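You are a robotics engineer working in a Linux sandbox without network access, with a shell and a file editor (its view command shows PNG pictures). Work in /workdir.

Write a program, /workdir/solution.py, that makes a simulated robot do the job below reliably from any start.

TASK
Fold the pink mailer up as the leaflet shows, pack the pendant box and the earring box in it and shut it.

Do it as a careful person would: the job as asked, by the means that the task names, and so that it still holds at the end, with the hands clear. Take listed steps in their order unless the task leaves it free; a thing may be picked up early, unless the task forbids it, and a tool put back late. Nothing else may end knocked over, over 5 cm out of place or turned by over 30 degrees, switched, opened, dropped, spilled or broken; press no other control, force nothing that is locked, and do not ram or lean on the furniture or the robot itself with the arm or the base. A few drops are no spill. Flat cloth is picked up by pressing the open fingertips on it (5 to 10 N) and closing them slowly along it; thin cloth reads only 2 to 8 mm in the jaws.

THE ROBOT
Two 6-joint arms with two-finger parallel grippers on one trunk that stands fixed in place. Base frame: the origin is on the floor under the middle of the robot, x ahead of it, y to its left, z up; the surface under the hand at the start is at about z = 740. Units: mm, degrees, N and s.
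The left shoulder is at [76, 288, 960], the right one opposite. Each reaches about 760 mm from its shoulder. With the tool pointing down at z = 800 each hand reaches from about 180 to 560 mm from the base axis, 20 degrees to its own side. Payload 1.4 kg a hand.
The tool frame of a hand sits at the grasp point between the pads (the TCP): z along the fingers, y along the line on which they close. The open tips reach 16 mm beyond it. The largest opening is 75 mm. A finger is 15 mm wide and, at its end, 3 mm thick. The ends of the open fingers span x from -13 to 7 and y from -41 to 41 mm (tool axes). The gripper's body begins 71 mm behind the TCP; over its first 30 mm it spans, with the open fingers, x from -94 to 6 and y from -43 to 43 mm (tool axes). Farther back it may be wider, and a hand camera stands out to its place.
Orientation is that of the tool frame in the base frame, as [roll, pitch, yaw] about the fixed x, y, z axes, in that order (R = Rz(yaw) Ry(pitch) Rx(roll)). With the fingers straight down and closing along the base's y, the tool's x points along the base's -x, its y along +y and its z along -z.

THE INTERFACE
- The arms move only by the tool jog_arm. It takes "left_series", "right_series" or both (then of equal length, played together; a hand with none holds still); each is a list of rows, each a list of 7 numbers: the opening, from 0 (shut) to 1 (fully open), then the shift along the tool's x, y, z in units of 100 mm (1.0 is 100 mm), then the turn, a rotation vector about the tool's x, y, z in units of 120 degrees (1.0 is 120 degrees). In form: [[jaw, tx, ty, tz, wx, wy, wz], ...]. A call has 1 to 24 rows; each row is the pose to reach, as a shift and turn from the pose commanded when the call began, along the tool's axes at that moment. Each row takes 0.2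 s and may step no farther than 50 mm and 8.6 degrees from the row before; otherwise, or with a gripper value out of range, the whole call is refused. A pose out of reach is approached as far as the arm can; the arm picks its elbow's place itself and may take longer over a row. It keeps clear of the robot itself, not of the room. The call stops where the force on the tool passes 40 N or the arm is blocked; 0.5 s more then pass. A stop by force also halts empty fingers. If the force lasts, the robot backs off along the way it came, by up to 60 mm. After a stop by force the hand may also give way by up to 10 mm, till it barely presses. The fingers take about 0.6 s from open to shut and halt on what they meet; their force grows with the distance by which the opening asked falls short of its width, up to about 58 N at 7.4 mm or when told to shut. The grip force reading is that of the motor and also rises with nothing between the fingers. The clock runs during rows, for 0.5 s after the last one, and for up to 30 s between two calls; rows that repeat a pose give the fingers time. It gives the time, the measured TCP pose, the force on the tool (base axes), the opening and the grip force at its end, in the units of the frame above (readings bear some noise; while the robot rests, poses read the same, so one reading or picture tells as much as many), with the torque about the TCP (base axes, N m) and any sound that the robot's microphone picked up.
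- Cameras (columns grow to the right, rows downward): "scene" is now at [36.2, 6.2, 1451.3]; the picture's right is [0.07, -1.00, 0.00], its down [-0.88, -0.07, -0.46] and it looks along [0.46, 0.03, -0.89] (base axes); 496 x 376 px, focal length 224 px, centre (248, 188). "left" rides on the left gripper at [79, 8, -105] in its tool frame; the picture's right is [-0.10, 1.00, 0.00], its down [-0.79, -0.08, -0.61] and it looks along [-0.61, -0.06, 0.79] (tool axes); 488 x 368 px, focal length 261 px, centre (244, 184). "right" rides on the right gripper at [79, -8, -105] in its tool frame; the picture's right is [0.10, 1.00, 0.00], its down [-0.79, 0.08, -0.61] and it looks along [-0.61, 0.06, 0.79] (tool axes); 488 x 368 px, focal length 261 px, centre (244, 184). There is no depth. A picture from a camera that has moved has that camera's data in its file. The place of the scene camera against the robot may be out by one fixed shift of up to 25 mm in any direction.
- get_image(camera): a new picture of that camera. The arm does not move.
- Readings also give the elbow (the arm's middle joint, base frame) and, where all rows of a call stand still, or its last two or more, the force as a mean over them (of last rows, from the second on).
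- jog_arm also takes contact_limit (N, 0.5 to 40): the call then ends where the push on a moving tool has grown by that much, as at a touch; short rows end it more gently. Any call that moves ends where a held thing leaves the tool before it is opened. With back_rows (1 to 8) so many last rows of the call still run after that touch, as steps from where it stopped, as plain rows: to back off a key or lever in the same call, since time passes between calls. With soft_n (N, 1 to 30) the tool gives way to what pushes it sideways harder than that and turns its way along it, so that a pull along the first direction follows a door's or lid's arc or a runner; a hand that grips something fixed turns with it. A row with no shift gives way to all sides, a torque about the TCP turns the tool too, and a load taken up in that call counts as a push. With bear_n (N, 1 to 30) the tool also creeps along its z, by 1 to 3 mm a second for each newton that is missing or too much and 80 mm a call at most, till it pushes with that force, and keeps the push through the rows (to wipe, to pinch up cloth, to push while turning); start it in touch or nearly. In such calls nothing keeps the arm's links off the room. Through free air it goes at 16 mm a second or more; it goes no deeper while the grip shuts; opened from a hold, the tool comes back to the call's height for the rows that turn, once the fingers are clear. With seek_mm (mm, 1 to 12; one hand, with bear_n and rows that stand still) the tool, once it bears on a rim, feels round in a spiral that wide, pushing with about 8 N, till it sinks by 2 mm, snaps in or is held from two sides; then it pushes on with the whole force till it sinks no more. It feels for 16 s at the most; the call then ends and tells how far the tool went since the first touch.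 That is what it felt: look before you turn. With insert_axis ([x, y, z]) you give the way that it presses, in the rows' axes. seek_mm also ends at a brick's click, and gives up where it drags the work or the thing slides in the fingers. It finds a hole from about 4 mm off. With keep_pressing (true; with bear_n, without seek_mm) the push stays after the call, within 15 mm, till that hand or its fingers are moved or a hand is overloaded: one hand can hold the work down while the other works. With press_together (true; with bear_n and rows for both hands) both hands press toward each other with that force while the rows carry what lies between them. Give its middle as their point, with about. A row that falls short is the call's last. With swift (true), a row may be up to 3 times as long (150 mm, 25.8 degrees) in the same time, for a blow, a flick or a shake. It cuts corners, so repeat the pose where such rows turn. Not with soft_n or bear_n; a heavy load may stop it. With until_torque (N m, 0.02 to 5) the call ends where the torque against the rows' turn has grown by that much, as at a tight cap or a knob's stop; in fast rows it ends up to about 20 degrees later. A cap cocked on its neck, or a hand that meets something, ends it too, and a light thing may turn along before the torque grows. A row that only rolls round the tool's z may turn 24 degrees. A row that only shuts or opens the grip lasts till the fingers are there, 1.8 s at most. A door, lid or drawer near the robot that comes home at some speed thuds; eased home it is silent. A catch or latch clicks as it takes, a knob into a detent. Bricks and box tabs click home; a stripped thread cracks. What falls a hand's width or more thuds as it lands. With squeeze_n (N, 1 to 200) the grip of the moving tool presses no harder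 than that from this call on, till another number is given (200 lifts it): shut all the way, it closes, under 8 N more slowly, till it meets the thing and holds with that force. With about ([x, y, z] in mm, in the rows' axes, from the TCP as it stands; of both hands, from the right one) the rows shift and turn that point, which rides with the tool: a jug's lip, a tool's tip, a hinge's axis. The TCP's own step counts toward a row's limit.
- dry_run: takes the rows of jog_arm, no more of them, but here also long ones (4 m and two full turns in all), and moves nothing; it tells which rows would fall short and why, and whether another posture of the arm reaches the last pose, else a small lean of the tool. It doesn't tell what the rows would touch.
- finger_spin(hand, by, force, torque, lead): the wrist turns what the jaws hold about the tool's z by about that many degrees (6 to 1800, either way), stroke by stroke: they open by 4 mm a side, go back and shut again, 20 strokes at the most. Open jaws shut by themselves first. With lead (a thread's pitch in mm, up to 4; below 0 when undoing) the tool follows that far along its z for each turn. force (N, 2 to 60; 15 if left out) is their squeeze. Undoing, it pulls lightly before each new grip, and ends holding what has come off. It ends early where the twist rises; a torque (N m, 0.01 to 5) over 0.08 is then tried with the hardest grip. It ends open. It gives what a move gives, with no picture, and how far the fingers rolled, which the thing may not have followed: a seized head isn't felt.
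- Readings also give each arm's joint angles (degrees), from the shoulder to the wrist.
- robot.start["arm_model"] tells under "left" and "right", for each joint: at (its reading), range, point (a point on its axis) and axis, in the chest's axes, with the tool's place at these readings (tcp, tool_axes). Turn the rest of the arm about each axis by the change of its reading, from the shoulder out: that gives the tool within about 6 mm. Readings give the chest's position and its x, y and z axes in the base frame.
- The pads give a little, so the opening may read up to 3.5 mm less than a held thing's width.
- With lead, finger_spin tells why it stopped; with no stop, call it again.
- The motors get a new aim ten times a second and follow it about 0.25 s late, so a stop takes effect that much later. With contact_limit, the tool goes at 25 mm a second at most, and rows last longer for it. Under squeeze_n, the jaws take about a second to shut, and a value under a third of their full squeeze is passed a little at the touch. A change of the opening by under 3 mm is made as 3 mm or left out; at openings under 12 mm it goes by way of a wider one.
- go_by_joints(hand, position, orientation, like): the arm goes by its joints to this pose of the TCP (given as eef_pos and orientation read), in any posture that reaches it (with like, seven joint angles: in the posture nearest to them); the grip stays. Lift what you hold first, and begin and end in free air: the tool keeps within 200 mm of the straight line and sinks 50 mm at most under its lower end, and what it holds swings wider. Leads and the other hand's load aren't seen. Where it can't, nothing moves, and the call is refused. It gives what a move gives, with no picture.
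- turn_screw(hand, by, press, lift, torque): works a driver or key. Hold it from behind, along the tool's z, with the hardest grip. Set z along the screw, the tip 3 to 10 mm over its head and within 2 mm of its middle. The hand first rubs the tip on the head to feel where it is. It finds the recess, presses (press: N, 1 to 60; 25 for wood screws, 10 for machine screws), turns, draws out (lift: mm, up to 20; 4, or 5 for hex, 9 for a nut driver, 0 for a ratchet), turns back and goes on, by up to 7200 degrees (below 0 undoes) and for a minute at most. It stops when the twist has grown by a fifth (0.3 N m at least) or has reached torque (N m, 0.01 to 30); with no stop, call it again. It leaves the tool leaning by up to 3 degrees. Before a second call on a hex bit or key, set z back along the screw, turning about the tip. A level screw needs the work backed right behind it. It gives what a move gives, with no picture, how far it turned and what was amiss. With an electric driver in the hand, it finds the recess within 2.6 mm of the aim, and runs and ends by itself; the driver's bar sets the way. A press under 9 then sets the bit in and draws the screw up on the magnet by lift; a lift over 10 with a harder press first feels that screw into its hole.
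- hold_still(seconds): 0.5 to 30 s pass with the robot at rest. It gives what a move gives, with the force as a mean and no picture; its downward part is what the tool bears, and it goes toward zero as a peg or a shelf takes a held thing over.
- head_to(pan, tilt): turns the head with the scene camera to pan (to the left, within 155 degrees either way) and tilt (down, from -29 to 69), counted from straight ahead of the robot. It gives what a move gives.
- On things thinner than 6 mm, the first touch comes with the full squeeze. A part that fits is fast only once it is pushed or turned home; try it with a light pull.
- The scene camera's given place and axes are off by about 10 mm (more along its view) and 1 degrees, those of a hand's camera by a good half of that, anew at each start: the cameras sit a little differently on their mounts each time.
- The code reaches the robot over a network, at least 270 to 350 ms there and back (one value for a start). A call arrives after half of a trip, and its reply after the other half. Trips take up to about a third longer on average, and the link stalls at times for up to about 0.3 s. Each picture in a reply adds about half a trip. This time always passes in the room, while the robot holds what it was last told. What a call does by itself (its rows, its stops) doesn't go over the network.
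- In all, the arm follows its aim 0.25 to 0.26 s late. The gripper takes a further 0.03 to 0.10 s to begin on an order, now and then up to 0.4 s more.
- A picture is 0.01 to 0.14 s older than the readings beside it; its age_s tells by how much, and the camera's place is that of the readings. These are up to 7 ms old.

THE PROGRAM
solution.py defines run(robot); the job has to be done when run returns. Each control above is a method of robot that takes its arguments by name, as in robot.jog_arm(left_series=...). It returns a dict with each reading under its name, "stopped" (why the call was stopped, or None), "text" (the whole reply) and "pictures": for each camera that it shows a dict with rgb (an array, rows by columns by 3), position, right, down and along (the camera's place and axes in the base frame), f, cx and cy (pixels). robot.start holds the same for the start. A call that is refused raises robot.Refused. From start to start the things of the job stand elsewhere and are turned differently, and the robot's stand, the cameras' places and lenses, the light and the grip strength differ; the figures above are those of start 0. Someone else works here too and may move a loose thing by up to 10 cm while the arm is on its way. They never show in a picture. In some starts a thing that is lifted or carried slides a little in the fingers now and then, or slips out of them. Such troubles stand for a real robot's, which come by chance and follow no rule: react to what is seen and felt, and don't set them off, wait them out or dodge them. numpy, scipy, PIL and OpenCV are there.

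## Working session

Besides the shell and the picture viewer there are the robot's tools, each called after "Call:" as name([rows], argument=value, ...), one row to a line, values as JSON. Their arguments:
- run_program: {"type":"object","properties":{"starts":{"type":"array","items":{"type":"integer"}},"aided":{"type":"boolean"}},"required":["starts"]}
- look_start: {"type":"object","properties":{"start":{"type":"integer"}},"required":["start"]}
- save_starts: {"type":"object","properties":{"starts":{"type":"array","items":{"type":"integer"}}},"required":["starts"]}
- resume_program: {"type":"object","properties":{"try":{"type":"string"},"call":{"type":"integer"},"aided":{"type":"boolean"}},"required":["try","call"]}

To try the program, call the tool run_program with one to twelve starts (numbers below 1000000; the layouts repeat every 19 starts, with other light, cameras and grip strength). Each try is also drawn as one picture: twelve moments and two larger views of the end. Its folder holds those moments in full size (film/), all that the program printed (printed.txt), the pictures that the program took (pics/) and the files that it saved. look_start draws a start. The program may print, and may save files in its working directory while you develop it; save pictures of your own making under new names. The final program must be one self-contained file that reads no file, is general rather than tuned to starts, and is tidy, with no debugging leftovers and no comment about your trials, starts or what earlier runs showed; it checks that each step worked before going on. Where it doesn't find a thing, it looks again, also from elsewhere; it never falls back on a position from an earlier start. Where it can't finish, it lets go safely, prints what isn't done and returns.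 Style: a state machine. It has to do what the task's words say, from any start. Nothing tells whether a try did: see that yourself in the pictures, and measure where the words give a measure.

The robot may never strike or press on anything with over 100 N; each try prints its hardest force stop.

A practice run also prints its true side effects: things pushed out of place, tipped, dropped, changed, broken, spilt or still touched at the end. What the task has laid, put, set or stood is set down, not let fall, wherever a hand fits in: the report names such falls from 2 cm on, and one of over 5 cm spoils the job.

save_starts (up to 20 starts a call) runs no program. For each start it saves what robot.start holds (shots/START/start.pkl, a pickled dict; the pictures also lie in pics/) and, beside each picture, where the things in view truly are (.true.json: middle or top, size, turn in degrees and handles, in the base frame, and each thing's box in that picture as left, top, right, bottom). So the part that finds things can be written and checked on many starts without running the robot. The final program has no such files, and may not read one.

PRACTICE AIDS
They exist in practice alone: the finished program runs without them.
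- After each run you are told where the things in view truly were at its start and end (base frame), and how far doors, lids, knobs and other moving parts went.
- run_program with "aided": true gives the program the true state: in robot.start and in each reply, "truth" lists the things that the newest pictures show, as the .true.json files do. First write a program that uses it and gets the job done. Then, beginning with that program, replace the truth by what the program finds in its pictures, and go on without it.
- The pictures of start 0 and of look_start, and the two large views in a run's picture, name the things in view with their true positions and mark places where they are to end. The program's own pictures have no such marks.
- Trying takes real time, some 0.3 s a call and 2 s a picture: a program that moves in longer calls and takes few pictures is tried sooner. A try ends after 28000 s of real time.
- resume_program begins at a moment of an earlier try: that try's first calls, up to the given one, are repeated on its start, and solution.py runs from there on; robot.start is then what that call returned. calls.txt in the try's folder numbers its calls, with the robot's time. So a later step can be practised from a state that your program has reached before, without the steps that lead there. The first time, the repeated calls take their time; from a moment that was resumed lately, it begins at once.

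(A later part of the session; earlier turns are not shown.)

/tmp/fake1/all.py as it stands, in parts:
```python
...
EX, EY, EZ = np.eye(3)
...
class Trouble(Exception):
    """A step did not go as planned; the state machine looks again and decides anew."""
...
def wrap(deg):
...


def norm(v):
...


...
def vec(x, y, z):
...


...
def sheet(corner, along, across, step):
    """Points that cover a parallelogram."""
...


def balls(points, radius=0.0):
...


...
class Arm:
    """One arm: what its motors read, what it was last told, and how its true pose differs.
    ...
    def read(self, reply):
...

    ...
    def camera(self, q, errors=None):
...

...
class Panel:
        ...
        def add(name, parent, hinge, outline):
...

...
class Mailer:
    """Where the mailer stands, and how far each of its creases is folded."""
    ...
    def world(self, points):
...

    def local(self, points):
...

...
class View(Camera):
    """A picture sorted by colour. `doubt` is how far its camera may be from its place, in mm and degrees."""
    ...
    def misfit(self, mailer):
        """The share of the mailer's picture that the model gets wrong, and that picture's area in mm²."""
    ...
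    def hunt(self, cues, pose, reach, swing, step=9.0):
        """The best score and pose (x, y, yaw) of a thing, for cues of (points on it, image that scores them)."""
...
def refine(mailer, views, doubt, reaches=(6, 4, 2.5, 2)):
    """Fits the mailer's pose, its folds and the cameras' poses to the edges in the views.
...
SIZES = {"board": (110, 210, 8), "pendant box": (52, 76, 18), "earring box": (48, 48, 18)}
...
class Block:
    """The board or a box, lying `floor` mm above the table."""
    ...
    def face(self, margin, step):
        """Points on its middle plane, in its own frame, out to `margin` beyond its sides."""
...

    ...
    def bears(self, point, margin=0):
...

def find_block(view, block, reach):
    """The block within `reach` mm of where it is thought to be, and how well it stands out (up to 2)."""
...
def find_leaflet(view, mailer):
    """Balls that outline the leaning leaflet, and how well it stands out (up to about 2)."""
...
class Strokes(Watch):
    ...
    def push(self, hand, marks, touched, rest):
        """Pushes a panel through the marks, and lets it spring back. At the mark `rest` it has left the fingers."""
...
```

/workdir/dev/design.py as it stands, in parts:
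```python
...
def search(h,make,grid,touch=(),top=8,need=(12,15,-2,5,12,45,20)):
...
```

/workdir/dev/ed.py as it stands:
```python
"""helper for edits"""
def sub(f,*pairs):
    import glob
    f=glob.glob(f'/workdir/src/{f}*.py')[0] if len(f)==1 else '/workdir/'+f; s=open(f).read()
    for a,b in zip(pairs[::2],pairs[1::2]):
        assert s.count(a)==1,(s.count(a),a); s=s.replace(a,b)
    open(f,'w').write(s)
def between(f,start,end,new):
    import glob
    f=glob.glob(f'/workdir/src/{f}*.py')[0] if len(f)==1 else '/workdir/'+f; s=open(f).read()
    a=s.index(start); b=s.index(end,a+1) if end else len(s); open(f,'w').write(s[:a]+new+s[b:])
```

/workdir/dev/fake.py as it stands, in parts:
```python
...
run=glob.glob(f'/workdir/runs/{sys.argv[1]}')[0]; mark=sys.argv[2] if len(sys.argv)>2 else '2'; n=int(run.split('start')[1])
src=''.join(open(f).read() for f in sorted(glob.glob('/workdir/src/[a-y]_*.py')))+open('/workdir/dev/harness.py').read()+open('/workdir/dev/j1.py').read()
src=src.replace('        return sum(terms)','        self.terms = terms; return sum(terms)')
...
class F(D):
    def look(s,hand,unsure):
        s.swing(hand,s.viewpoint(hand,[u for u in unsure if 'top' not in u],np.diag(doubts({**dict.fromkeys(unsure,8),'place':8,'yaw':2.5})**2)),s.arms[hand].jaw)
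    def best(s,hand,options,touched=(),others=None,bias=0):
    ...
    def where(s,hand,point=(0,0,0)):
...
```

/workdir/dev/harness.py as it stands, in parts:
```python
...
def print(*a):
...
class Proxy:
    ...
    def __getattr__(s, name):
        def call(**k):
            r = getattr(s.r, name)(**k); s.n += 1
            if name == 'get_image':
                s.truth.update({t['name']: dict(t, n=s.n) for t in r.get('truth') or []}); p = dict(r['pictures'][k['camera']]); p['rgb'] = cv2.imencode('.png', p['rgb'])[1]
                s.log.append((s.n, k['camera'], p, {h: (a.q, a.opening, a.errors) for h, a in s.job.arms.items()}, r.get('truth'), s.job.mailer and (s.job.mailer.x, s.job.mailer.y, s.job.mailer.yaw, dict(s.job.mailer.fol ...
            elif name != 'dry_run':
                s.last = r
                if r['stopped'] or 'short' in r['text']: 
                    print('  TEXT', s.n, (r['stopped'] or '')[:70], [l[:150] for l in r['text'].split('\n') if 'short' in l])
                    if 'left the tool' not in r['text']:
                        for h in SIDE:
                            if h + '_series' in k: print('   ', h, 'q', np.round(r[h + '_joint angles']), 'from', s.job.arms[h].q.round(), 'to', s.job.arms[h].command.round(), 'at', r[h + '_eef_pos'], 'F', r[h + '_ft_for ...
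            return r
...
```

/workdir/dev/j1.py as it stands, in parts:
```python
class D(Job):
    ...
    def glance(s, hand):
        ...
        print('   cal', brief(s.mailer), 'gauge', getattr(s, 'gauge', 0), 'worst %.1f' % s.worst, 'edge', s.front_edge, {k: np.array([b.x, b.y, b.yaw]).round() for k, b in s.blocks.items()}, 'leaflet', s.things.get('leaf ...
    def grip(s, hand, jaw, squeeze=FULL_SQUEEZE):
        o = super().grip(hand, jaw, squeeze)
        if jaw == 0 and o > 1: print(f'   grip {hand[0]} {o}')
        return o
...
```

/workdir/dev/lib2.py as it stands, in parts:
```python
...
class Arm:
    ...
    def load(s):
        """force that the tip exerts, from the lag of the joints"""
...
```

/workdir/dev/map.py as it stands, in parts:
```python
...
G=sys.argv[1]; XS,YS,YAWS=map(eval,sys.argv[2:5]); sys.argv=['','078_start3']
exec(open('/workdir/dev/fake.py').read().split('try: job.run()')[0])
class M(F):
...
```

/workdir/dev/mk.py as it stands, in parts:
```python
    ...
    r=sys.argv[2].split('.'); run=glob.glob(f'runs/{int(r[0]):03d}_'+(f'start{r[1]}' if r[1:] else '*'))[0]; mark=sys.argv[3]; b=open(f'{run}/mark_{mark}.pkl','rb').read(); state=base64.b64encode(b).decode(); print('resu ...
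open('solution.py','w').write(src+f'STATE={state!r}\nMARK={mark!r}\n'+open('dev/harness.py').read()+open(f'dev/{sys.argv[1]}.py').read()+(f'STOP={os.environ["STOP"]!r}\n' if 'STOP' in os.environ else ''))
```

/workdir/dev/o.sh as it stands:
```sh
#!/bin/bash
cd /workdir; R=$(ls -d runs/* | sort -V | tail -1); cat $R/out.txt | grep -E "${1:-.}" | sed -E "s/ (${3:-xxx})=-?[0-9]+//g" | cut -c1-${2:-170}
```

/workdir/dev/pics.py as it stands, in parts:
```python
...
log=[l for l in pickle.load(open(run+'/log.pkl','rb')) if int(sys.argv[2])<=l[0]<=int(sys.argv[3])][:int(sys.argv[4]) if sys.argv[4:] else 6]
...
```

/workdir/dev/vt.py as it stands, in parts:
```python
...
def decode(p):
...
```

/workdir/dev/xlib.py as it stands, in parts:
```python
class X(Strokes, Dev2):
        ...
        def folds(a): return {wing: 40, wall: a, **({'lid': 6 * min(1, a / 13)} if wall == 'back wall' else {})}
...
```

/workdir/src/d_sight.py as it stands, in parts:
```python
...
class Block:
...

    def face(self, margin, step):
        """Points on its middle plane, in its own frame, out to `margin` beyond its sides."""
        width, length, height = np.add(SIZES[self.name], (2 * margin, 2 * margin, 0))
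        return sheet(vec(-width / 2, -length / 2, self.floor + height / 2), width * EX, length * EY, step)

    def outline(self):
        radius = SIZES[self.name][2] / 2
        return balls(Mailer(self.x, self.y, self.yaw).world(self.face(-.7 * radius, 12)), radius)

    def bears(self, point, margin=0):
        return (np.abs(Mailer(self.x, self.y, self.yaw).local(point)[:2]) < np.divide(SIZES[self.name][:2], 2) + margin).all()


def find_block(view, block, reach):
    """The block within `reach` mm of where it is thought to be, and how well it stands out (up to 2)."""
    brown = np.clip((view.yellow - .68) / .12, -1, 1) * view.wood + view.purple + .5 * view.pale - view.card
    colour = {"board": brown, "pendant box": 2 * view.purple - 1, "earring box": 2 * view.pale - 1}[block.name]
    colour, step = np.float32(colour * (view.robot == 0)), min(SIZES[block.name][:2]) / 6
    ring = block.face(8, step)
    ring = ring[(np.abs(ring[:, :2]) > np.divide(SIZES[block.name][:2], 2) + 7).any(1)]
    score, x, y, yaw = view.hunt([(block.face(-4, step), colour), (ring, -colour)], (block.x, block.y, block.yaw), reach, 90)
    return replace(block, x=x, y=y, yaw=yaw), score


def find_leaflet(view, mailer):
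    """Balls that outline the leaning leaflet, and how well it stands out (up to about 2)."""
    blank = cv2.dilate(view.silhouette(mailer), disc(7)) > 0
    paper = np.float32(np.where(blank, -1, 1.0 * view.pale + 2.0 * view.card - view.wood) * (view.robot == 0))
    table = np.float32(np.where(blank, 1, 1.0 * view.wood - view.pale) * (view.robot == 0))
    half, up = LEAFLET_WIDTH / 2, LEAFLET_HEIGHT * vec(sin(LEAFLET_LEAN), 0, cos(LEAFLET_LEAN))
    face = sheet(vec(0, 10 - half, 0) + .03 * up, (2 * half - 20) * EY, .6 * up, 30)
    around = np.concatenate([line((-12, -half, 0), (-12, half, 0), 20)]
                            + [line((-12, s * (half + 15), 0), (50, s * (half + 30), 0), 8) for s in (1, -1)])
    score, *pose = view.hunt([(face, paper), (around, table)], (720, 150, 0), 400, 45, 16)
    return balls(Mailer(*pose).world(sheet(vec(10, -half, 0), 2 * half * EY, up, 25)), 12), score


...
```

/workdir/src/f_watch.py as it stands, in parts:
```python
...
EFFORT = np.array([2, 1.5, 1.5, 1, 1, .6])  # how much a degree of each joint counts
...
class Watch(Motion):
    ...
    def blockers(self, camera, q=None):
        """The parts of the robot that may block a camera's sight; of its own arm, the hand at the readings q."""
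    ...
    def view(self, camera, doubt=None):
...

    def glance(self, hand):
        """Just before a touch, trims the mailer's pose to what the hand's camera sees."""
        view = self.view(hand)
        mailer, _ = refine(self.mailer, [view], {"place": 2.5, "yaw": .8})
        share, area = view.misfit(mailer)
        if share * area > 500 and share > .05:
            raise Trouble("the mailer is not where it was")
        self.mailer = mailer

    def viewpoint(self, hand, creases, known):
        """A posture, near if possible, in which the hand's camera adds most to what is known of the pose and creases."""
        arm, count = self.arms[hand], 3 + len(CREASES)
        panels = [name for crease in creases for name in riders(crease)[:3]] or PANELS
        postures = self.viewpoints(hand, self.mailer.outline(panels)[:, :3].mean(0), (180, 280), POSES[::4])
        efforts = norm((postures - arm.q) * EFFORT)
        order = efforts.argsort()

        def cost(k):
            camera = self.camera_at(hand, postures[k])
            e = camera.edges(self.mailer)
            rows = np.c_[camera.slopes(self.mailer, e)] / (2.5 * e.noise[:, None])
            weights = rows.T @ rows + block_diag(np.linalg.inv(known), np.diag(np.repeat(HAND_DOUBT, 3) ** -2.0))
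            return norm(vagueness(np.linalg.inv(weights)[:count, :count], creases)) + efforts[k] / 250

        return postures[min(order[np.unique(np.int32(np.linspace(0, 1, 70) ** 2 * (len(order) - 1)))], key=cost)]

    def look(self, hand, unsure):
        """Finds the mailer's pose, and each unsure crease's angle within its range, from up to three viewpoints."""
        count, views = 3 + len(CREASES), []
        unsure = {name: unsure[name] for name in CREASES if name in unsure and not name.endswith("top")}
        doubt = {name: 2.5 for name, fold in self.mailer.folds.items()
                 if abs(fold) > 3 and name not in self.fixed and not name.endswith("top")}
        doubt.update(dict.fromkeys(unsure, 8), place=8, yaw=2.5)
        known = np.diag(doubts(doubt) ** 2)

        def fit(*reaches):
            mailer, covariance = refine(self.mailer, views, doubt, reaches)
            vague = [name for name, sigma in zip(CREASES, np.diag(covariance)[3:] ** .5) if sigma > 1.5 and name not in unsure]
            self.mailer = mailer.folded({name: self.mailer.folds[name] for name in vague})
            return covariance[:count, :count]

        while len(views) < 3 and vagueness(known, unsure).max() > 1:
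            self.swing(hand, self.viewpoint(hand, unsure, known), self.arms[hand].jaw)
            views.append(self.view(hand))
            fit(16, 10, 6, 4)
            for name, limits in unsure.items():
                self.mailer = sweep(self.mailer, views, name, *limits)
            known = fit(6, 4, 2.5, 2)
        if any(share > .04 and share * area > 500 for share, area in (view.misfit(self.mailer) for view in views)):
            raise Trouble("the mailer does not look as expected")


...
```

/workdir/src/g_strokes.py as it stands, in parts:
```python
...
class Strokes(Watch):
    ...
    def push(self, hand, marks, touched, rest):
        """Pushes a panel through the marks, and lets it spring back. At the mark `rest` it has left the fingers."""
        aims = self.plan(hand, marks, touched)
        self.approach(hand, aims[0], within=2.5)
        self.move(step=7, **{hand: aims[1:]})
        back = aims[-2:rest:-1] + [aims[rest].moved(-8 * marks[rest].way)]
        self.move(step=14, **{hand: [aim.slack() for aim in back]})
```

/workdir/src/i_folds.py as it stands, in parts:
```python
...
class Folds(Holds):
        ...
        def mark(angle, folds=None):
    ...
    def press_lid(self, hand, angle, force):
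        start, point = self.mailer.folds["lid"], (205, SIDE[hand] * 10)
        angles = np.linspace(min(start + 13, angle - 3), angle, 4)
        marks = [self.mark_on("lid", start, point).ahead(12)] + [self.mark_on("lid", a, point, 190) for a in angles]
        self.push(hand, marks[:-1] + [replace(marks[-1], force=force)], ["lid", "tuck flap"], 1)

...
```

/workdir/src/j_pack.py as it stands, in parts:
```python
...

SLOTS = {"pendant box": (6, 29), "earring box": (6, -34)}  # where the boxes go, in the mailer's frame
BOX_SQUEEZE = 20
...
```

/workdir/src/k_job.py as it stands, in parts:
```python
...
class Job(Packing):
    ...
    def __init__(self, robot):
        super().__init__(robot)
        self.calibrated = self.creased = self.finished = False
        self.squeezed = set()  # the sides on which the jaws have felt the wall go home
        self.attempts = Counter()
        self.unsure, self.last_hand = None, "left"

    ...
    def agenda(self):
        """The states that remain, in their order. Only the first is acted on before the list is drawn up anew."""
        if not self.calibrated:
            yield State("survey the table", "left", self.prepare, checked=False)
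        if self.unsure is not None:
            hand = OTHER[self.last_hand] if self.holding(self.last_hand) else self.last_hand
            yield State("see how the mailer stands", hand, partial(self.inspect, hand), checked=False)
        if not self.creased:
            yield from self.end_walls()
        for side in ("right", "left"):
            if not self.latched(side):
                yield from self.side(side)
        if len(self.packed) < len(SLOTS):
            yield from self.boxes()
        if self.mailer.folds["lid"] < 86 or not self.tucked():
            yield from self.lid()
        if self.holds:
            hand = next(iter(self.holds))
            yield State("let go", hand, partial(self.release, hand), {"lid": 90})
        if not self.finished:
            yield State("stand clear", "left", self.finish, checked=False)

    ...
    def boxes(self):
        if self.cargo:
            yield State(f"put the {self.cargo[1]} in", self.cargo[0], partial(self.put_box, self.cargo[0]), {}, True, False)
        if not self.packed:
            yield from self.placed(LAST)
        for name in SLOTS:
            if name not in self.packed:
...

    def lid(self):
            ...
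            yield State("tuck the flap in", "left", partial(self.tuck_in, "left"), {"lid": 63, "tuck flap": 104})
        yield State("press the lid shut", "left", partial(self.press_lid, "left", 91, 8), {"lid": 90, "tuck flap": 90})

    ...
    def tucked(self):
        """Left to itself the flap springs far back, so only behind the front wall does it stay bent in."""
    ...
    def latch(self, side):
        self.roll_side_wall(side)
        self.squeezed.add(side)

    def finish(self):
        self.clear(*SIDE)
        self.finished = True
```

```bash
cd /workdir; dev/o.sh
```

```text
14 set the back wall upright [call 264 t 724 cpu 0]
plan r cost [6 4] lean 64 to -80 cam 178
glance 0.001/62 at [374. 198. 3.] off [2. 3.2 0.1]
look 0.000/83 0.001/83 at [376. 196. 2.] off [4.3 1.6 -0.3] fw=90 bw=88 lbe=-17 lw=19 rfe=89(84) rbe=91
15 raise the right wall [call 279 t 758 cpu 3]
plan r cost [0 0 0 0 0 0 0 3] lean 48 to -121 cam 164
look 0.000/63 0.000/62 at [371. 200. 1.] off [3.7 2.4 -0.1] fw=88 bw=81 lbe=-17 lw=19 rfe=85 rbe=91(86) row=45 rwt=10(16) riw=14(1)
16 roll the right wall [call 296 t 789 cpu 5]
plan r cost [0 0 0 2 5 6 5 6] lean 30 to 180 cam -180
glance 0.004/48 at [372. 201. 1.] off [4.3 2.9 -0.2]
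grip r 19.0
grip r 8.5
look 0.019/42 0.011/58 at [369. 199. 1.] off [1.8 1.5 -0.1] fw=90 bw=82 lbe=-17 lw=19 rfe=82(90) rbe=90 row=89 rwt=10(70) riw=10(108)
17 roll the right wall [call 316 t 832 cpu 7]
plan r cost [0 0 0 2 5 6 5 6] lean 30 to 180 cam -180
grip r 8.8
grip r 8.5
look 0.004/81 0.000/45 at [371. 198. 0.] off [3.6 1.8 -0.7] fw=90 bw=87 lbe=-17 lw=19 rfe=83(90) rbe=90 row=86 rwt=93(83) riw=92(96)
18 hold the right wall [call 335 t 873 cpu 8]
plan r cost [4] lean 20 to 180 cam -180
grip r 8.8
19 open the left lid wing [call 343 t 884 cpu 9]
plan l cost [0 0 0 0 0] lean 46 to 120 cam -60
look 0.001/64 0.002/65 at [372. 191. 0.] off [3. -4.8 0.5] fw=88 bw=87 lbe=-17 lw=-3
20 fold the left back ear in [call 356 t 915 cpu 12]
plan l cost [1 0 0 0 0 1 1 2 3 5 9] lean 36 to 100 cam -92
glance 0.003/58 at [372. 192. -0.] off [3.3 -3.6 -0.2]
look 0.004/83 0.006/79 at [370. 191. 0.] off [1.9 -4.3 -0.2] fw=90 bw=89 lbe=100(92) lw=-6(-3)
21 fold the left front ear in [call 368 t 951 cpu 19]
plan l cost [0 0 0 0 0 0 0 0 0 4] lean 36 to 100 cam -92
look 0.001/89 at [370. 193. 0.] off [2. -2.4 -0.1] fw=92(88) bw=88 lfe=94(90) lbe=100(92) lw=-6(-3)
22 move the mailer to work on the left wall [call 376 t 976 cpu 25]
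look 0.001/80 at [380. 106. 0.] off [3. -4.7 -0.6] fw=92(88) bw=86 lfe=92 lbe=100(92) lw=-6(-3)
23 raise the left wall [call 382 t 990 cpu 26]
plan l cost [0 0 0 0 0 0 0 1] lean 47 to 117 cam -166
glance 0.007/67 at [380. 109. 0.] off [2.8 -2.2 -0.1]
look 0.000/64 at [381. 105. -0.] off [2.6 -5.9 -0.4] fw=92(88) bw=86 lfe=92 lbe=100(92) lw=-6 low=45 lwt=12(19) liw=8(1)
24 roll the left wall [call 392 t 1012 cpu 26]
plan l cost [0 0 0 0 7 5 2 3] lean 30 to 180 cam -180
glance 0.008/49 at [380. 105. -0.] off [2.4 -5.8 -0.1]
grip l 22.1
grip l 8.8
look 0.000/73 0.000/58 at [379. 108. 0.] off [2.4 -2.2 -0.1] fw=92(89) bw=89 lfe=92 lbe=99 lw=-3 low=87 lwt=102(84) liw=100(95)
25 move the mailer to work on the lid [call 410 t 1052 cpu 28]
look 0.002/45 at [419. 112. 0.] off [1.4 -3.1 -0.2] lw=-3
26 pack the pendant box [call 416 t 1066 cpu 28]
box pendant box [501.2 -283.8 -57.3 8. ] true [501.3 -281.8 757. ] -56.0 0 local [ 80.9 -395.8 17. ]
plan r cost [2 1 17] lean 38 to 180 cam -180
box pendant box [502.2 -279.9 -57.3 8. ] true [501.3 -281.8 757. ] -56.0 0 local [ 81.9 -391.9 17. ]
grip r 51.0
27 put the pendant box in [call 431 t 1098 cpu 29]
box pendant box [426.5 142.5 89.9 3. ] true [420.3 144.2 833. ] -88.0 1 local [6. 29. 12.]
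28 pack the pendant box [call 445 t 1125 cpu 30]
box pendant box [424.6 141.5 89.9 3. ] true [422.3 139.2 752. ] -89.0 0 local [4.1 28. 12. ]
29 pack the earring box [call 448 t 1133 cpu 30]
box earring box [413.2 -341.3 213.7 8. ] true [414.3 -340.8 757. ] -56.0 0 local [ -6.5 -454.8 17. ]
plan r cost [0 1 23] lean 38 to 180 cam -180
box earring box [421.8 -352.9 393.7 8. ] true [414.3 -340.8 757. ] -56.0 0 local [ 2.1 -466.4 17. ]
!! ['take_box']
Could not pack the earring box: the earring box is not where it was.
relocate 0.004/48 at [420. 113. -0.] off [2.6 -1.5 -0.4]
look 0.020/55 at [418. 117. -0.] off [-0.3 1.7 -0.3] lw=-5
30 pack the earring box [call 456 t 1154 cpu 31]
box earring box [414.2 -341.4 573.7 8. ] true [414.3 -340.8 757. ] -56.0 0 local [ -3.6 -457.9 17. ]
plan r cost [0 1 23] lean 38 to 180 cam -180
box earring box [421.8 -352.8 573.7 8. ] true [414.3 -340.8 757. ] -56.0 0 local [ 4.1 -469.3 17. ]
!! ['take_box']
Could not pack the earring box: the earring box is not where it was.
relocate 0.010/48 at [418. 117. -0.] off [-0.1 1.5 -0.3]
look 0.020/55 at [417. 117. 0.] off [-1.5 1.9 0.2] lw=-7
31 pack the earring box [call 465 t 1177 cpu 32]
box earring box [414.2 -341.3 753.7 8. ] true [414.3 -340.8 757. ] -56.0 0 local [ -6. -457.9 17. ]
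plan r cost [0 1 23] lean 38 to 180 cam -180
box earring box [420.9 -352.7 843.7 8. ] true [414.3 -340.8 757. ] -56.0 0 local [ 0.6 -469.4 17. ]
!! ['take_box']
Could not pack the earring box: the earring box is not where it was.
relocate 0.018/48 at [417. 117. 0.] off [-1.3 1.7 0.1]
look 0.002/66 at [418. 116. 1.] off [-0.4 0.9 1.2] lw=-11(-3)
32 pack the earring box [call 474 t 1199 cpu 33]
STOPPED
END cpu 33 wall 330 calls 474
```

```bash
cd /workdir; python3 - <<'E'
exec(open('/workdir/dev/vt.py').read())
print([(l[0],l[1]) for l in pickle.load(open('runs/081_start4/log.pkl','rb')) if l[0]>415])
E
python3 dev/pics.py 81 417 453; grep -il "click" runs/*/printed.txt runs/*/out.txt runs/*/calls.txt 2>/dev/null | tail -3; grep -h -i "click\|sound" runs/*/printed.txt runs/*/out.txt | cut -c1-200 | sort | uniq -c | sort -rn | head -5
```

```text
[(416, 'left'), (423, 'right'), (425, 'right'), (435, 'right'), (448, 'right'), (451, 'right'), (453, 'right'), (454, 'scene'), (456, 'right'), (459, 'right'), (462, 'right'), (463, 'scene'), (465, 'right'), (468, 'right'), (471, 'right'), (472, 'scene'), (474, 'right')]
```

View /workdir/v/a.png

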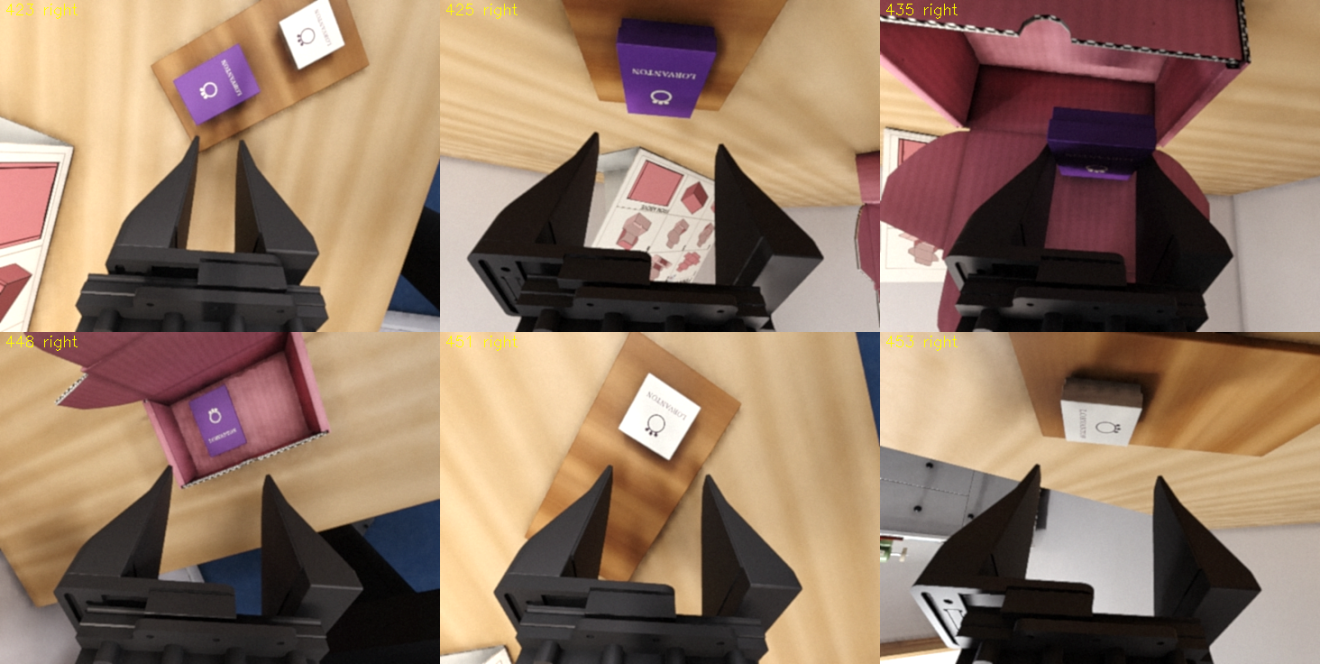

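```bash
cd /workdir; python3 - <<'E'
exec(open('/workdir/dev/ed.py').read())
between('d','def find_block(','def find_leaflet(','''def find_block(view, block, reach):
    """The block within `reach` mm of where it is thought to be, and how well it stands out (up to 2)."""
    brown = np.clip((view.yellow - .68) / .12, -1, 1) * view.wood + view.purple + .5 * view.pale - view.card
    colour = {"board": brown, "pendant box": 2 * view.purple - 1, "earring box": 2 * view.pale - 1}[block.name]
    colour, (width, _, height) = np.float32(colour * (view.robot == 0)), SIZES[block.name]
    cues = [(block.face(-4, width / 6), colour), (block.rim(8), -colour)]
    score, *pose = view.hunt(cues, (block.x, block.y, block.yaw), reach, 90)
    around, eye = block.rim(3), Mailer(*pose).local(view.place)
    facing = ((np.abs(around[:, :2]) > np.divide(SIZES[block.name][:2], 2)) & ((eye - around)[:, :2] * around[:, :2] > 0)).any(1)
    around[facing, 2] -= height
    _, x, y, yaw = view.hunt([(block.rim(-3), colour), (around, -colour)], pose, 12, 8, 6)
    return replace(block, x=x, y=y, yaw=wrap(yaw)), score


''')
between('d','    def face(self','    def bears(','''    def face(self, margin, step):
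        """Points on its top, in its own frame, out to `margin` beyond its sides."""
        width, length, height = np.add(SIZES[self.name], (2 * margin, 2 * margin, 0))
        return sheet(vec(-width / 2, -length / 2, self.floor + height), width * EX, length * EY, step)

    def rim(self, margin):
        points = self.face(margin, SIZES[self.name][0] / 7)
        return points[(np.abs(points[:, :2]) > points[:, :2].max(0) - 1).any(1)]

    def outline(self):
        radius = SIZES[self.name][2] / 2
        return balls(Mailer(self.x, self.y, self.yaw).world(self.face(-.7 * radius, 12)) - radius * EZ, radius)

''')
sub('dev/harness.py',"                s.last = r\n","                s.last = r\n                for l in r['text'].split('\\n'):\n                    if re.search('sound|click|thud|crack', l): print('   SOUND', s.n, l[:120], {k: v for k, v in r.items() if 'sound' in k})\n")
E
cat > dev/t11.py <<'E'
exec(open('/workdir/dev/vt.py').read())
run=glob.glob(f'/workdir/runs/{sys.argv[1]}')[0]; log=pickle.load(open(run+'/log.pkl','rb')); d=pickle.load(open(sorted(glob.glob(run+'/mark_*.pkl'))[-1],'rb'))
arms={}
for h,v in d['_arms'].items(): arms[h]=Arm.__new__(Arm); arms[h].__dict__.update(v)
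for n,cam,p,st,truth,m in log:
    if cam!='right' or n<int(sys.argv[2]): continue
    a=arms[cam]; v=View(decode(p),*a.camera(st[cam][0]),a.blockers(*st[cam][:2])[:3],(1,.25),d['casts'][cam])
    for t in truth:
        if t['name'] in SIZES and t['centre'][2]<760:
            c=np.array(t['centre'][:2])+d['gauge'][:2]; b,s=find_block(v,Block(t['name'],*(c+[5,5]),0,t['centre'][2]-749),20); print(n,t['name'],np.array([b.x,b.y])-c,round((b.yaw-t['yaw']+45)%90-45,1),round(float(s),2))
E
python3 dev/t11.py 081_start4 420 | head -14; python3 dev/t10.py 078 | cut -d s -f2 | head -10 | tr '\n' ' '; python3 dev/mk.py j1 81 29
```

```text
423 pendant box [-0.7 -1. ] -0.2 1.72
423 earring box [-2.  -1.2] -2.1 1.81
425 pendant box [-2.8 -1.3] -0.2 1.68
425 earring box [ 48.2 -30.9] 13.9 0.34
435 earring box [-53. -53.] 27.0 0.0
448 pendant box [0.6 1.3] 0.1 1.74
448 earring box [-53. -53.] 27.0 0.0
451 pendant box [-53. -53.] -41.8 0.0
451 earring box [-0.7  0.3] -0.3 1.97
453 pendant box [-53. -53.] -41.8 0.0
453 earring box [ 0.6 -2. ] -0.3 1.81
456 pendant box [22.9  2.1] 3.3 1.34
456 earring box [-53. -53.] 27.0 0.0
459 pendant box [-53. -53.] -41.8 0.0
core [1.39, 1.78, 1.81] 1.77 core [1.36, 1.71, 1.61] 1.71 core [1.2, 1.62, 1.72] 1.62 core [1.4, 1.79, 1.85] 1.79 core [1.43, 1.76, 1.87] 1.76 core [1.15, 1.75, 1.79] 1.75 core [1.35, 1.73, 1.68] 1.73 core [1.4, 1.81, 1.86] 1.81 core [1.43, 1.61, 1.76] 1.61 core [1.39, 1.73, 1.84] 1.73 resume 081_start4 call 448
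```

Call:
resume_program(try="081_start4", call=448, aided=true)

```text
start 4: the program ran to its end; ended at 1545 s after 196 calls; force stops 0; side effects: none; picture: runs/082_start4/film.png
truly, at the start (base frame, mm): pink mailer middle [424.0, -25.0, 741.0], turned -105.0 degrees; pendant box middle [517.0, -282.0, 757.0], turned -56.0 degrees; pink mailer inside top [428.0, -26.0, 743.0], turned -105.0 degrees; earring box middle [430.0, -341.0, 757.0], turned -56.0 degrees; pink mailer left inner wall middle [472.0, 158.0, 741.0], turned to 0.0 degrees (shut 90.0, open 0.0); pink mailer left front ear middle [370.0, 101.0, 741.0], turned to -0.0 degrees (shut 90.0, open 0.0); pink mailer left wall top middle [463.0, 125.0, 741.0], turned to 0.0 degrees (shut 90.0, open 0.0); pink mailer left outer wall middle [454.0, 91.0, 741.0], turned to -0.0 degrees (shut 90.0, open 0.0); order board middle [476.0, -310.0, 744.0], turned -56.0 degrees; pink mailer right inner wall middle [376.0, -208.0, 741.0], turned to 0.0 degrees (shut 90.0, open 0.0); pink mailer right wall top middle [384.0, -175.0, 741.0], turned to 0.0 degrees (shut 90.0, open 0.0); pink mailer front wall middle [341.0, -3.0, 741.0], turned to 0.0 degrees (shut 90.0, open 0.0)
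truly, at the end (base frame, mm): pink mailer left wall top middle [433.0, 203.0, 805.0], turned to 84.9 degrees (shut 90.0, open 0.0); order board middle [476.0, -310.0, 744.0], turned -56.0 degrees; pink mailer left outer wall middle [434.0, 206.0, 773.0], turned to 89.6 degrees (shut 90.0, open 0.0); pink mailer left lid wing middle [434.0, 195.0, 779.0], turned to 89.1 degrees (shut 90.0, open 0.0); pink mailer left inner wall middle [433.0, 199.0, 774.0], turned to 94.4 degrees (shut 90.0, open 0.0); pink mailer front wall middle [376.0, 120.0, 773.0], turned to 89.4 degrees (shut 90.0, open 0.0); pink mailer lid middle [430.0, 118.0, 802.0], turned to 91.3 degrees (shut 90.0, open 0.0); pink mailer tuck flap middle [379.0, 120.0, 772.0], turned to 88.2 degrees (shut 90.0, open 0.0); pink mailer right wall top middle [426.0, 33.0, 805.0], turned to 83.6 degrees (shut 90.0, open 0.0); pink mailer right inner wall middle [426.0, 37.0, 774.0], turned to 95.7 degrees (shut 90.0, open 0.0); pink mailer right outer wall middle [426.0, 30.0, 773.0], turned to 89.6 degrees (shut 90.0, open 0.0)
truly, parts that move: pink mailer left inner wall turns from 90 (shut) to 0 (open) degrees: 0 at the start, 0 to 108.2 on the way, 94.4 at the end; pink mailer left front ear turns from 90 (shut) to 0 (open) degrees: -0 at the start, -0 to 167.2 on the way, 89.5 at the end; pink mailer left wall top turns from 90 (shut) to 0 (open) degrees: 0 at the start, 0 to 84.9 on the way, 84.9 at the end; pink mailer left outer wall turns from 90 (shut) to 0 (open) degrees: -0 at the start, -0 to 90.4 on the way, 89.6 at the end; pink mailer right inner wall turns from 90 (shut) to 0 (open) degrees: 0 at the start, -0.5 to 111.1 on the way, 95.7 at the end; pink mailer right wall top turns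 from 90 (shut) to 0 (open) degrees: 0 at the start, -0.6 to 90.1 on the way, 83.6 at the end; pink mailer front wall turns from 90 (shut) to 0 (open) degrees: 0 at the start, 0 to 89.8 on the way, 89.4 at the end; pink mailer back wall turns from 90 (shut) to 0 (open) degrees: 72.2 at the start, 72.2 to 92.5 on the way, 91 at the end
```

```bash
cd /workdir; dev/o.sh
```

```text
29 pack the earring box [call 448 t 1134 cpu 1]
box earring box [413.9 -341. -146.3 8. ] true [414.3 -340.8 757. ] -56.0 0 local [ -5.8 -454.5 17. ]
plan r cost [0 1 23] lean 38 to 180 cam -180
box earring box [414.9 -343.3 33.7 8. ] true [414.3 -340.8 757. ] -56.0 0 local [ -4.8 -456.8 17. ]
grip r 46.9
30 put the earring box in [call 459 t 1160 cpu 1]
glance 0.024/40 at [421. 113. -1.] off [3.2 -2. 0.2]
box earring box [426.5 79.2 89.3 3. ] true [423.3 84.2 835. ] 0.0 0 local [ 6. -34. 12.]
31 pack the earring box [call 472 t 1183 cpu 2]
box earring box [418.9 75.3 -88.8 3. ] true [418.3 73.2 752. ] 1.0 0 local [-1.6 -38. 12. ]
32 hold the left wall [call 475 t 1192 cpu 2]
plan l cost [2] lean 30 to 180 cam -180
glance 0.037/44 at [422. 109. 0.] off [9.1 3.2 -2.5]
grip l 8.8
33 fold the tuck flap [call 485 t 1216 cpu 2]
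plan r cost [0 2 2 1 0 0 0 1 8 19 31 3 0] lean 90 to -90 cam 0
glance 0.225/2 at [422. 109. 0.] off [11.5 -0.1 -0.7]
!! ['fold_tuck_flap', 'approach', 'glance', 'glance']
Could not fold the tuck flap: the mailer is not where it was.
relocate 0.007/35 at [412. 109. 2.] off [0.9 -0.3 0.5]
look 0.000/48 0.000/47 at [411. 111. 0.] off [-0.1 1.8 -0.6] tf=3(-0) lw=-4
34 fold the tuck flap [call 494 t 1234 cpu 4]
plan r cost [0 2 1 1 0 0 0 3 10 22 35 5 0] lean 90 to -90 cam 0
glance 0.204/0 at [411. 111. 2.] off [0.6 1.8 0.6]
grip r 2.0
look 0.000/47 0.000/48 at [411. 110. 1.] off [0.1 0.7 -0.1] L=-10 tf=59 lw=-5
35 fold the right lid wing [call 511 t 1271 cpu 5]
plan r cost [0 0 0 0 0 0 0 1 17 25] lean 78 to -105 cam -105
grip r 5.8
look 0.024/48 0.024/45 at [408. 112. 1.] off [-2.8 1.2 -0.2] L=-11 tf=62(58) lw=-5 rw=101(96)
36 hold the right rim [call 536 t 1317 cpu 7]
plan r cost [4] lean 52 to -90 cam 180
37 fold the left lid wing [call 548 t 1340 cpu 7]
plan l cost [0 0 0 0 0 0 0 1 5 8] lean 38 to 105 cam -75
grip l 6.8
look 0.001/49 0.001/49 at [418. 115. -3.] off [4.4 -1.1 -0.3] L=-9 tf=54 lw=99(86) rw=98
38 lower the lid [call 571 t 1381 cpu 9]
plan l cost [0 0 0 0 0] lean 24 to 100 cam -179
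glance 0.040/66 at [420. 115. -3.] off [5.7 -1. -0.8]
look 0.000/32 at [416. 115. -2.] off [2.1 -1.5 0.3] L=45 tf=54 lw=99(89) rw=98
39 tuck the flap in [call 581 t 1408 cpu 13]
plan l cost [0 0 0 0 0 0 1] lean 36 to 94 cam 88
look 0.000/29 0.000/28 at [416. 115. -2.] off [1.9 -1.9 0.8] L=80 tf=93(98) lw=99(89) rw=98
40 press the lid shut [call 597 t 1444 cpu 14]
plan l cost [0 0 0 0 0] lean 12 to -160 cam 180
look 0.000/32 0.000/32 0.000/32 at [415. 115. -3.] off [0.7 -2. -0.1] L=84(91) tf=89 lw=99(89) rw=98
41 press the lid shut [call 611 t 1474 cpu 20]
plan l cost [0 0 0 0 0] lean 12 to -160 cam 180
look 0.000/32 0.000/31 at [416. 117. -2.] off [1.6 -0.8 -0. ] L=84(91) tf=91(88) lw=99(89) rw=98
42 press the lid shut [call 623 t 1502 cpu 25]
plan l cost [0 0 0 0 0] lean 12 to -160 cam 180
look 0.000/31 0.000/30 0.000/28 at [416. 116. -2.] off [2.2 -1. 0.3] L=93 tf=86(88) lw=99(89) rw=98
43 let go [call 637 t 1530 cpu 31]
look 0.000/23 at [416. 117. -3.] off [1.8 -0.7 -0.7] L=86(91) tf=92(88) lw=99(89) rw=98
44 stand clear [call 643 t 1541 cpu 32]
The mailer is folded, packed and shut.
END cpu 31 wall 275 calls 644
```

```bash
cd /workdir; python3 dev/pics.py 82 596 645 9; python3 - <<'E'
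import cv2,glob,numpy as np
a=cv2.imread('/workdir/v/a.png'); f=cv2.imread(sorted(glob.glob('/workdir/runs/082_start4/film/*'))[-1]); print(f.shape)
a[-332:,-440:]=cv2.resize(f,(440,332),interpolation=cv2.INTER_AREA); cv2.imwrite('/workdir/v/a.png',a)
E
```

```text
(400, 640, 3)
```

View /workdir/v/a.png

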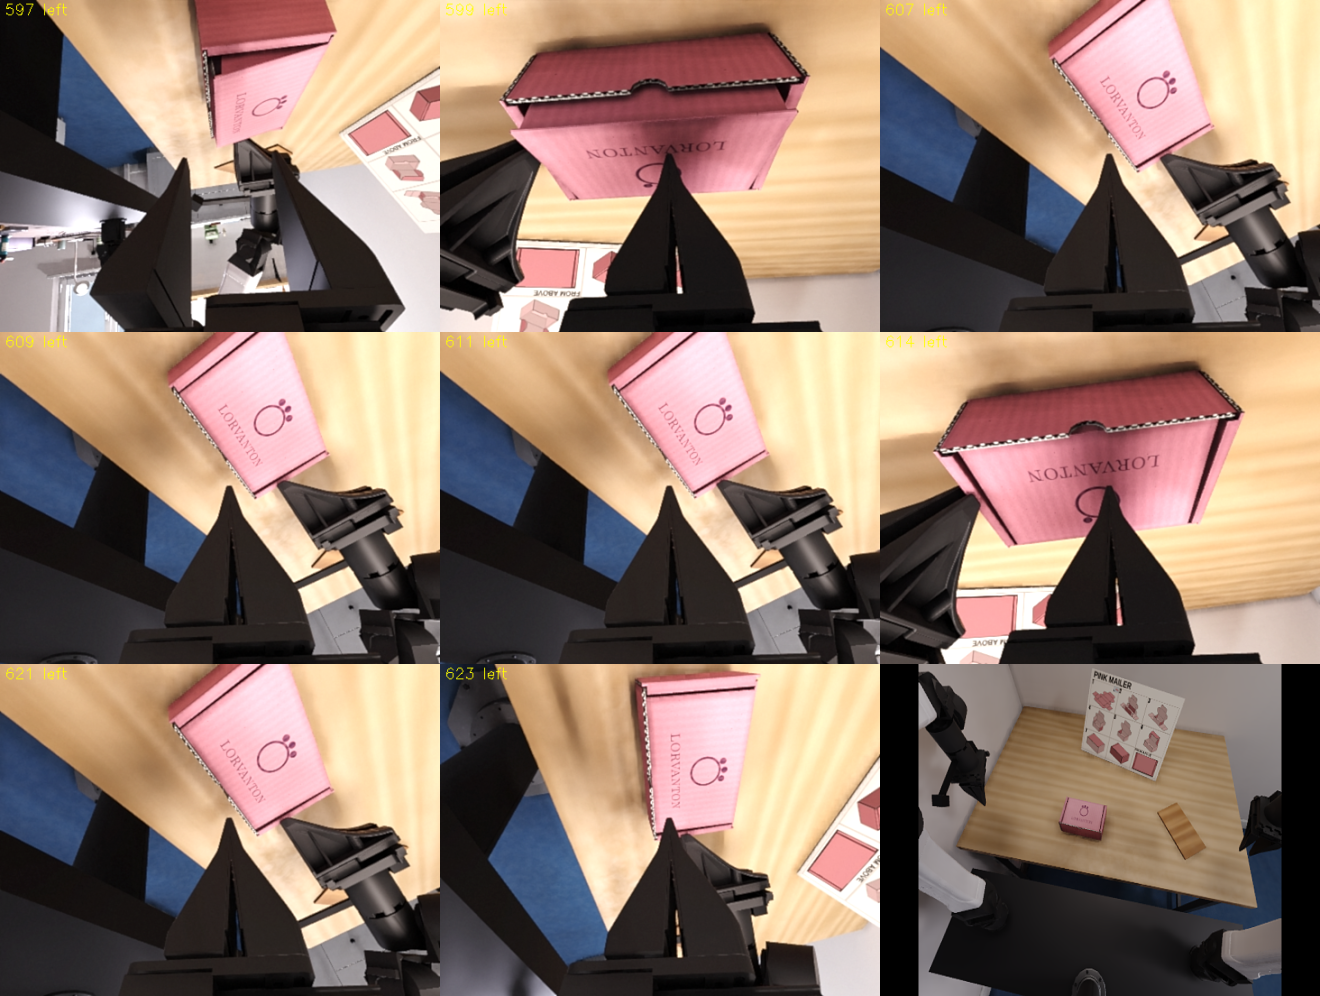

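```bash
cd /workdir; python3 - <<'E'
exec(open('/workdir/dev/ed.py').read())
between('f','    def glance(self','    def viewpoint(self','''    def glance(self, hand):
        """Just before a touch, trims the mailer's pose to what the hand's camera sees."""
        view = self.view(hand)
        mailer, _ = refine(self.mailer, [view], {"place": 2.5, "yaw": .8})
        share, area = view.misfit(mailer)
        if share > .015:
            moved, _ = refine(self.mailer, [view], {"place": 7, "yaw": 2.5}, (16, 10, 6, 4, 2.5, 2))
            if view.misfit(moved)[0] < share / 2:
                mailer, (share, area) = moved, view.misfit(moved)
        if share * area > 800 and share > .05 or norm(mailer.origin - self.mailer.origin) > 14:
            raise Trouble("the mailer is not where it was")
        self.mailer = mailer

''')
sub('f','''    def viewpoint(self, hand, creases, known):
        """A posture, near if possible, in which''','''    def viewpoint(self, hand, creases, known, views):
        """A new posture, near if possible, in which''',
'''        efforts = norm((postures - arm.q) * EFFORT)
''','''        efforts = norm((postures - arm.q) * EFFORT)
        for view in views:
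            efforts += 500 * (norm(arm.camera(postures)[0] - view.place) < 90)
''','self.viewpoint(hand, unsure, known)','self.viewpoint(hand, unsure, known, views)')
sub('dev/fake.py',"'yaw':2.5})**2))","'yaw':2.5})**2),[])")
sub('g','''At the mark `rest` it has left the fingers."""''','''At the mark `rest` it has left the fingers.

        Gives how far the fingers stayed short of the last mark.
        """''','''        back = aims[-2:rest:-1]''','''        lag = (aims[-1].place - self.where(hand, aims[-1].point)) @ marks[-1].way
        back = aims[-2:rest:-1]''','''for aim in back]})
''','''for aim in back]})
        return lag
''')
sub('i','''        self.push(hand, marks[:-1] + [replace(marks[-1], force=force)]''','''        return self.push(hand, marks[:-1] + [replace(marks[-1], force=force)]''')
sub('j','(6, 29), "earring box": (6, -34)','(6, 30), "earring box": (6, -32.5)')
sub('k','self.calibrated = self.creased = self.finished = False','self.calibrated = self.creased = self.pressed = self.finished = False',
'''if self.mailer.folds["lid"] < 86 or not self.tucked():''','''if not (self.pressed and self.tucked() and self.mailer.folds["lid"] > 80):''',
'partial(self.press_lid, "left", 91, 8), {','self.shut, {',
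'''partial(self.put_box, self.cargo[0]), {}, True, False)''','''partial(self.put_box, self.cargo[0]), alone=True)''',
'''        self.squeezed.add(side)
''','''        self.squeezed.add(side)
        self.unsure = {}

    def shut(self):
        self.pressed = self.press_lid("left", 91, 8) < 4
''')
sub('dev/j1.py','''    def grip(s,''','''    def push(s, *a):
        lag = super().push(*a); print('   lag %.1f' % lag); return lag
    def grip(s,''')
E
python3 dev/mk.py j1
```

```text
(no output)
```

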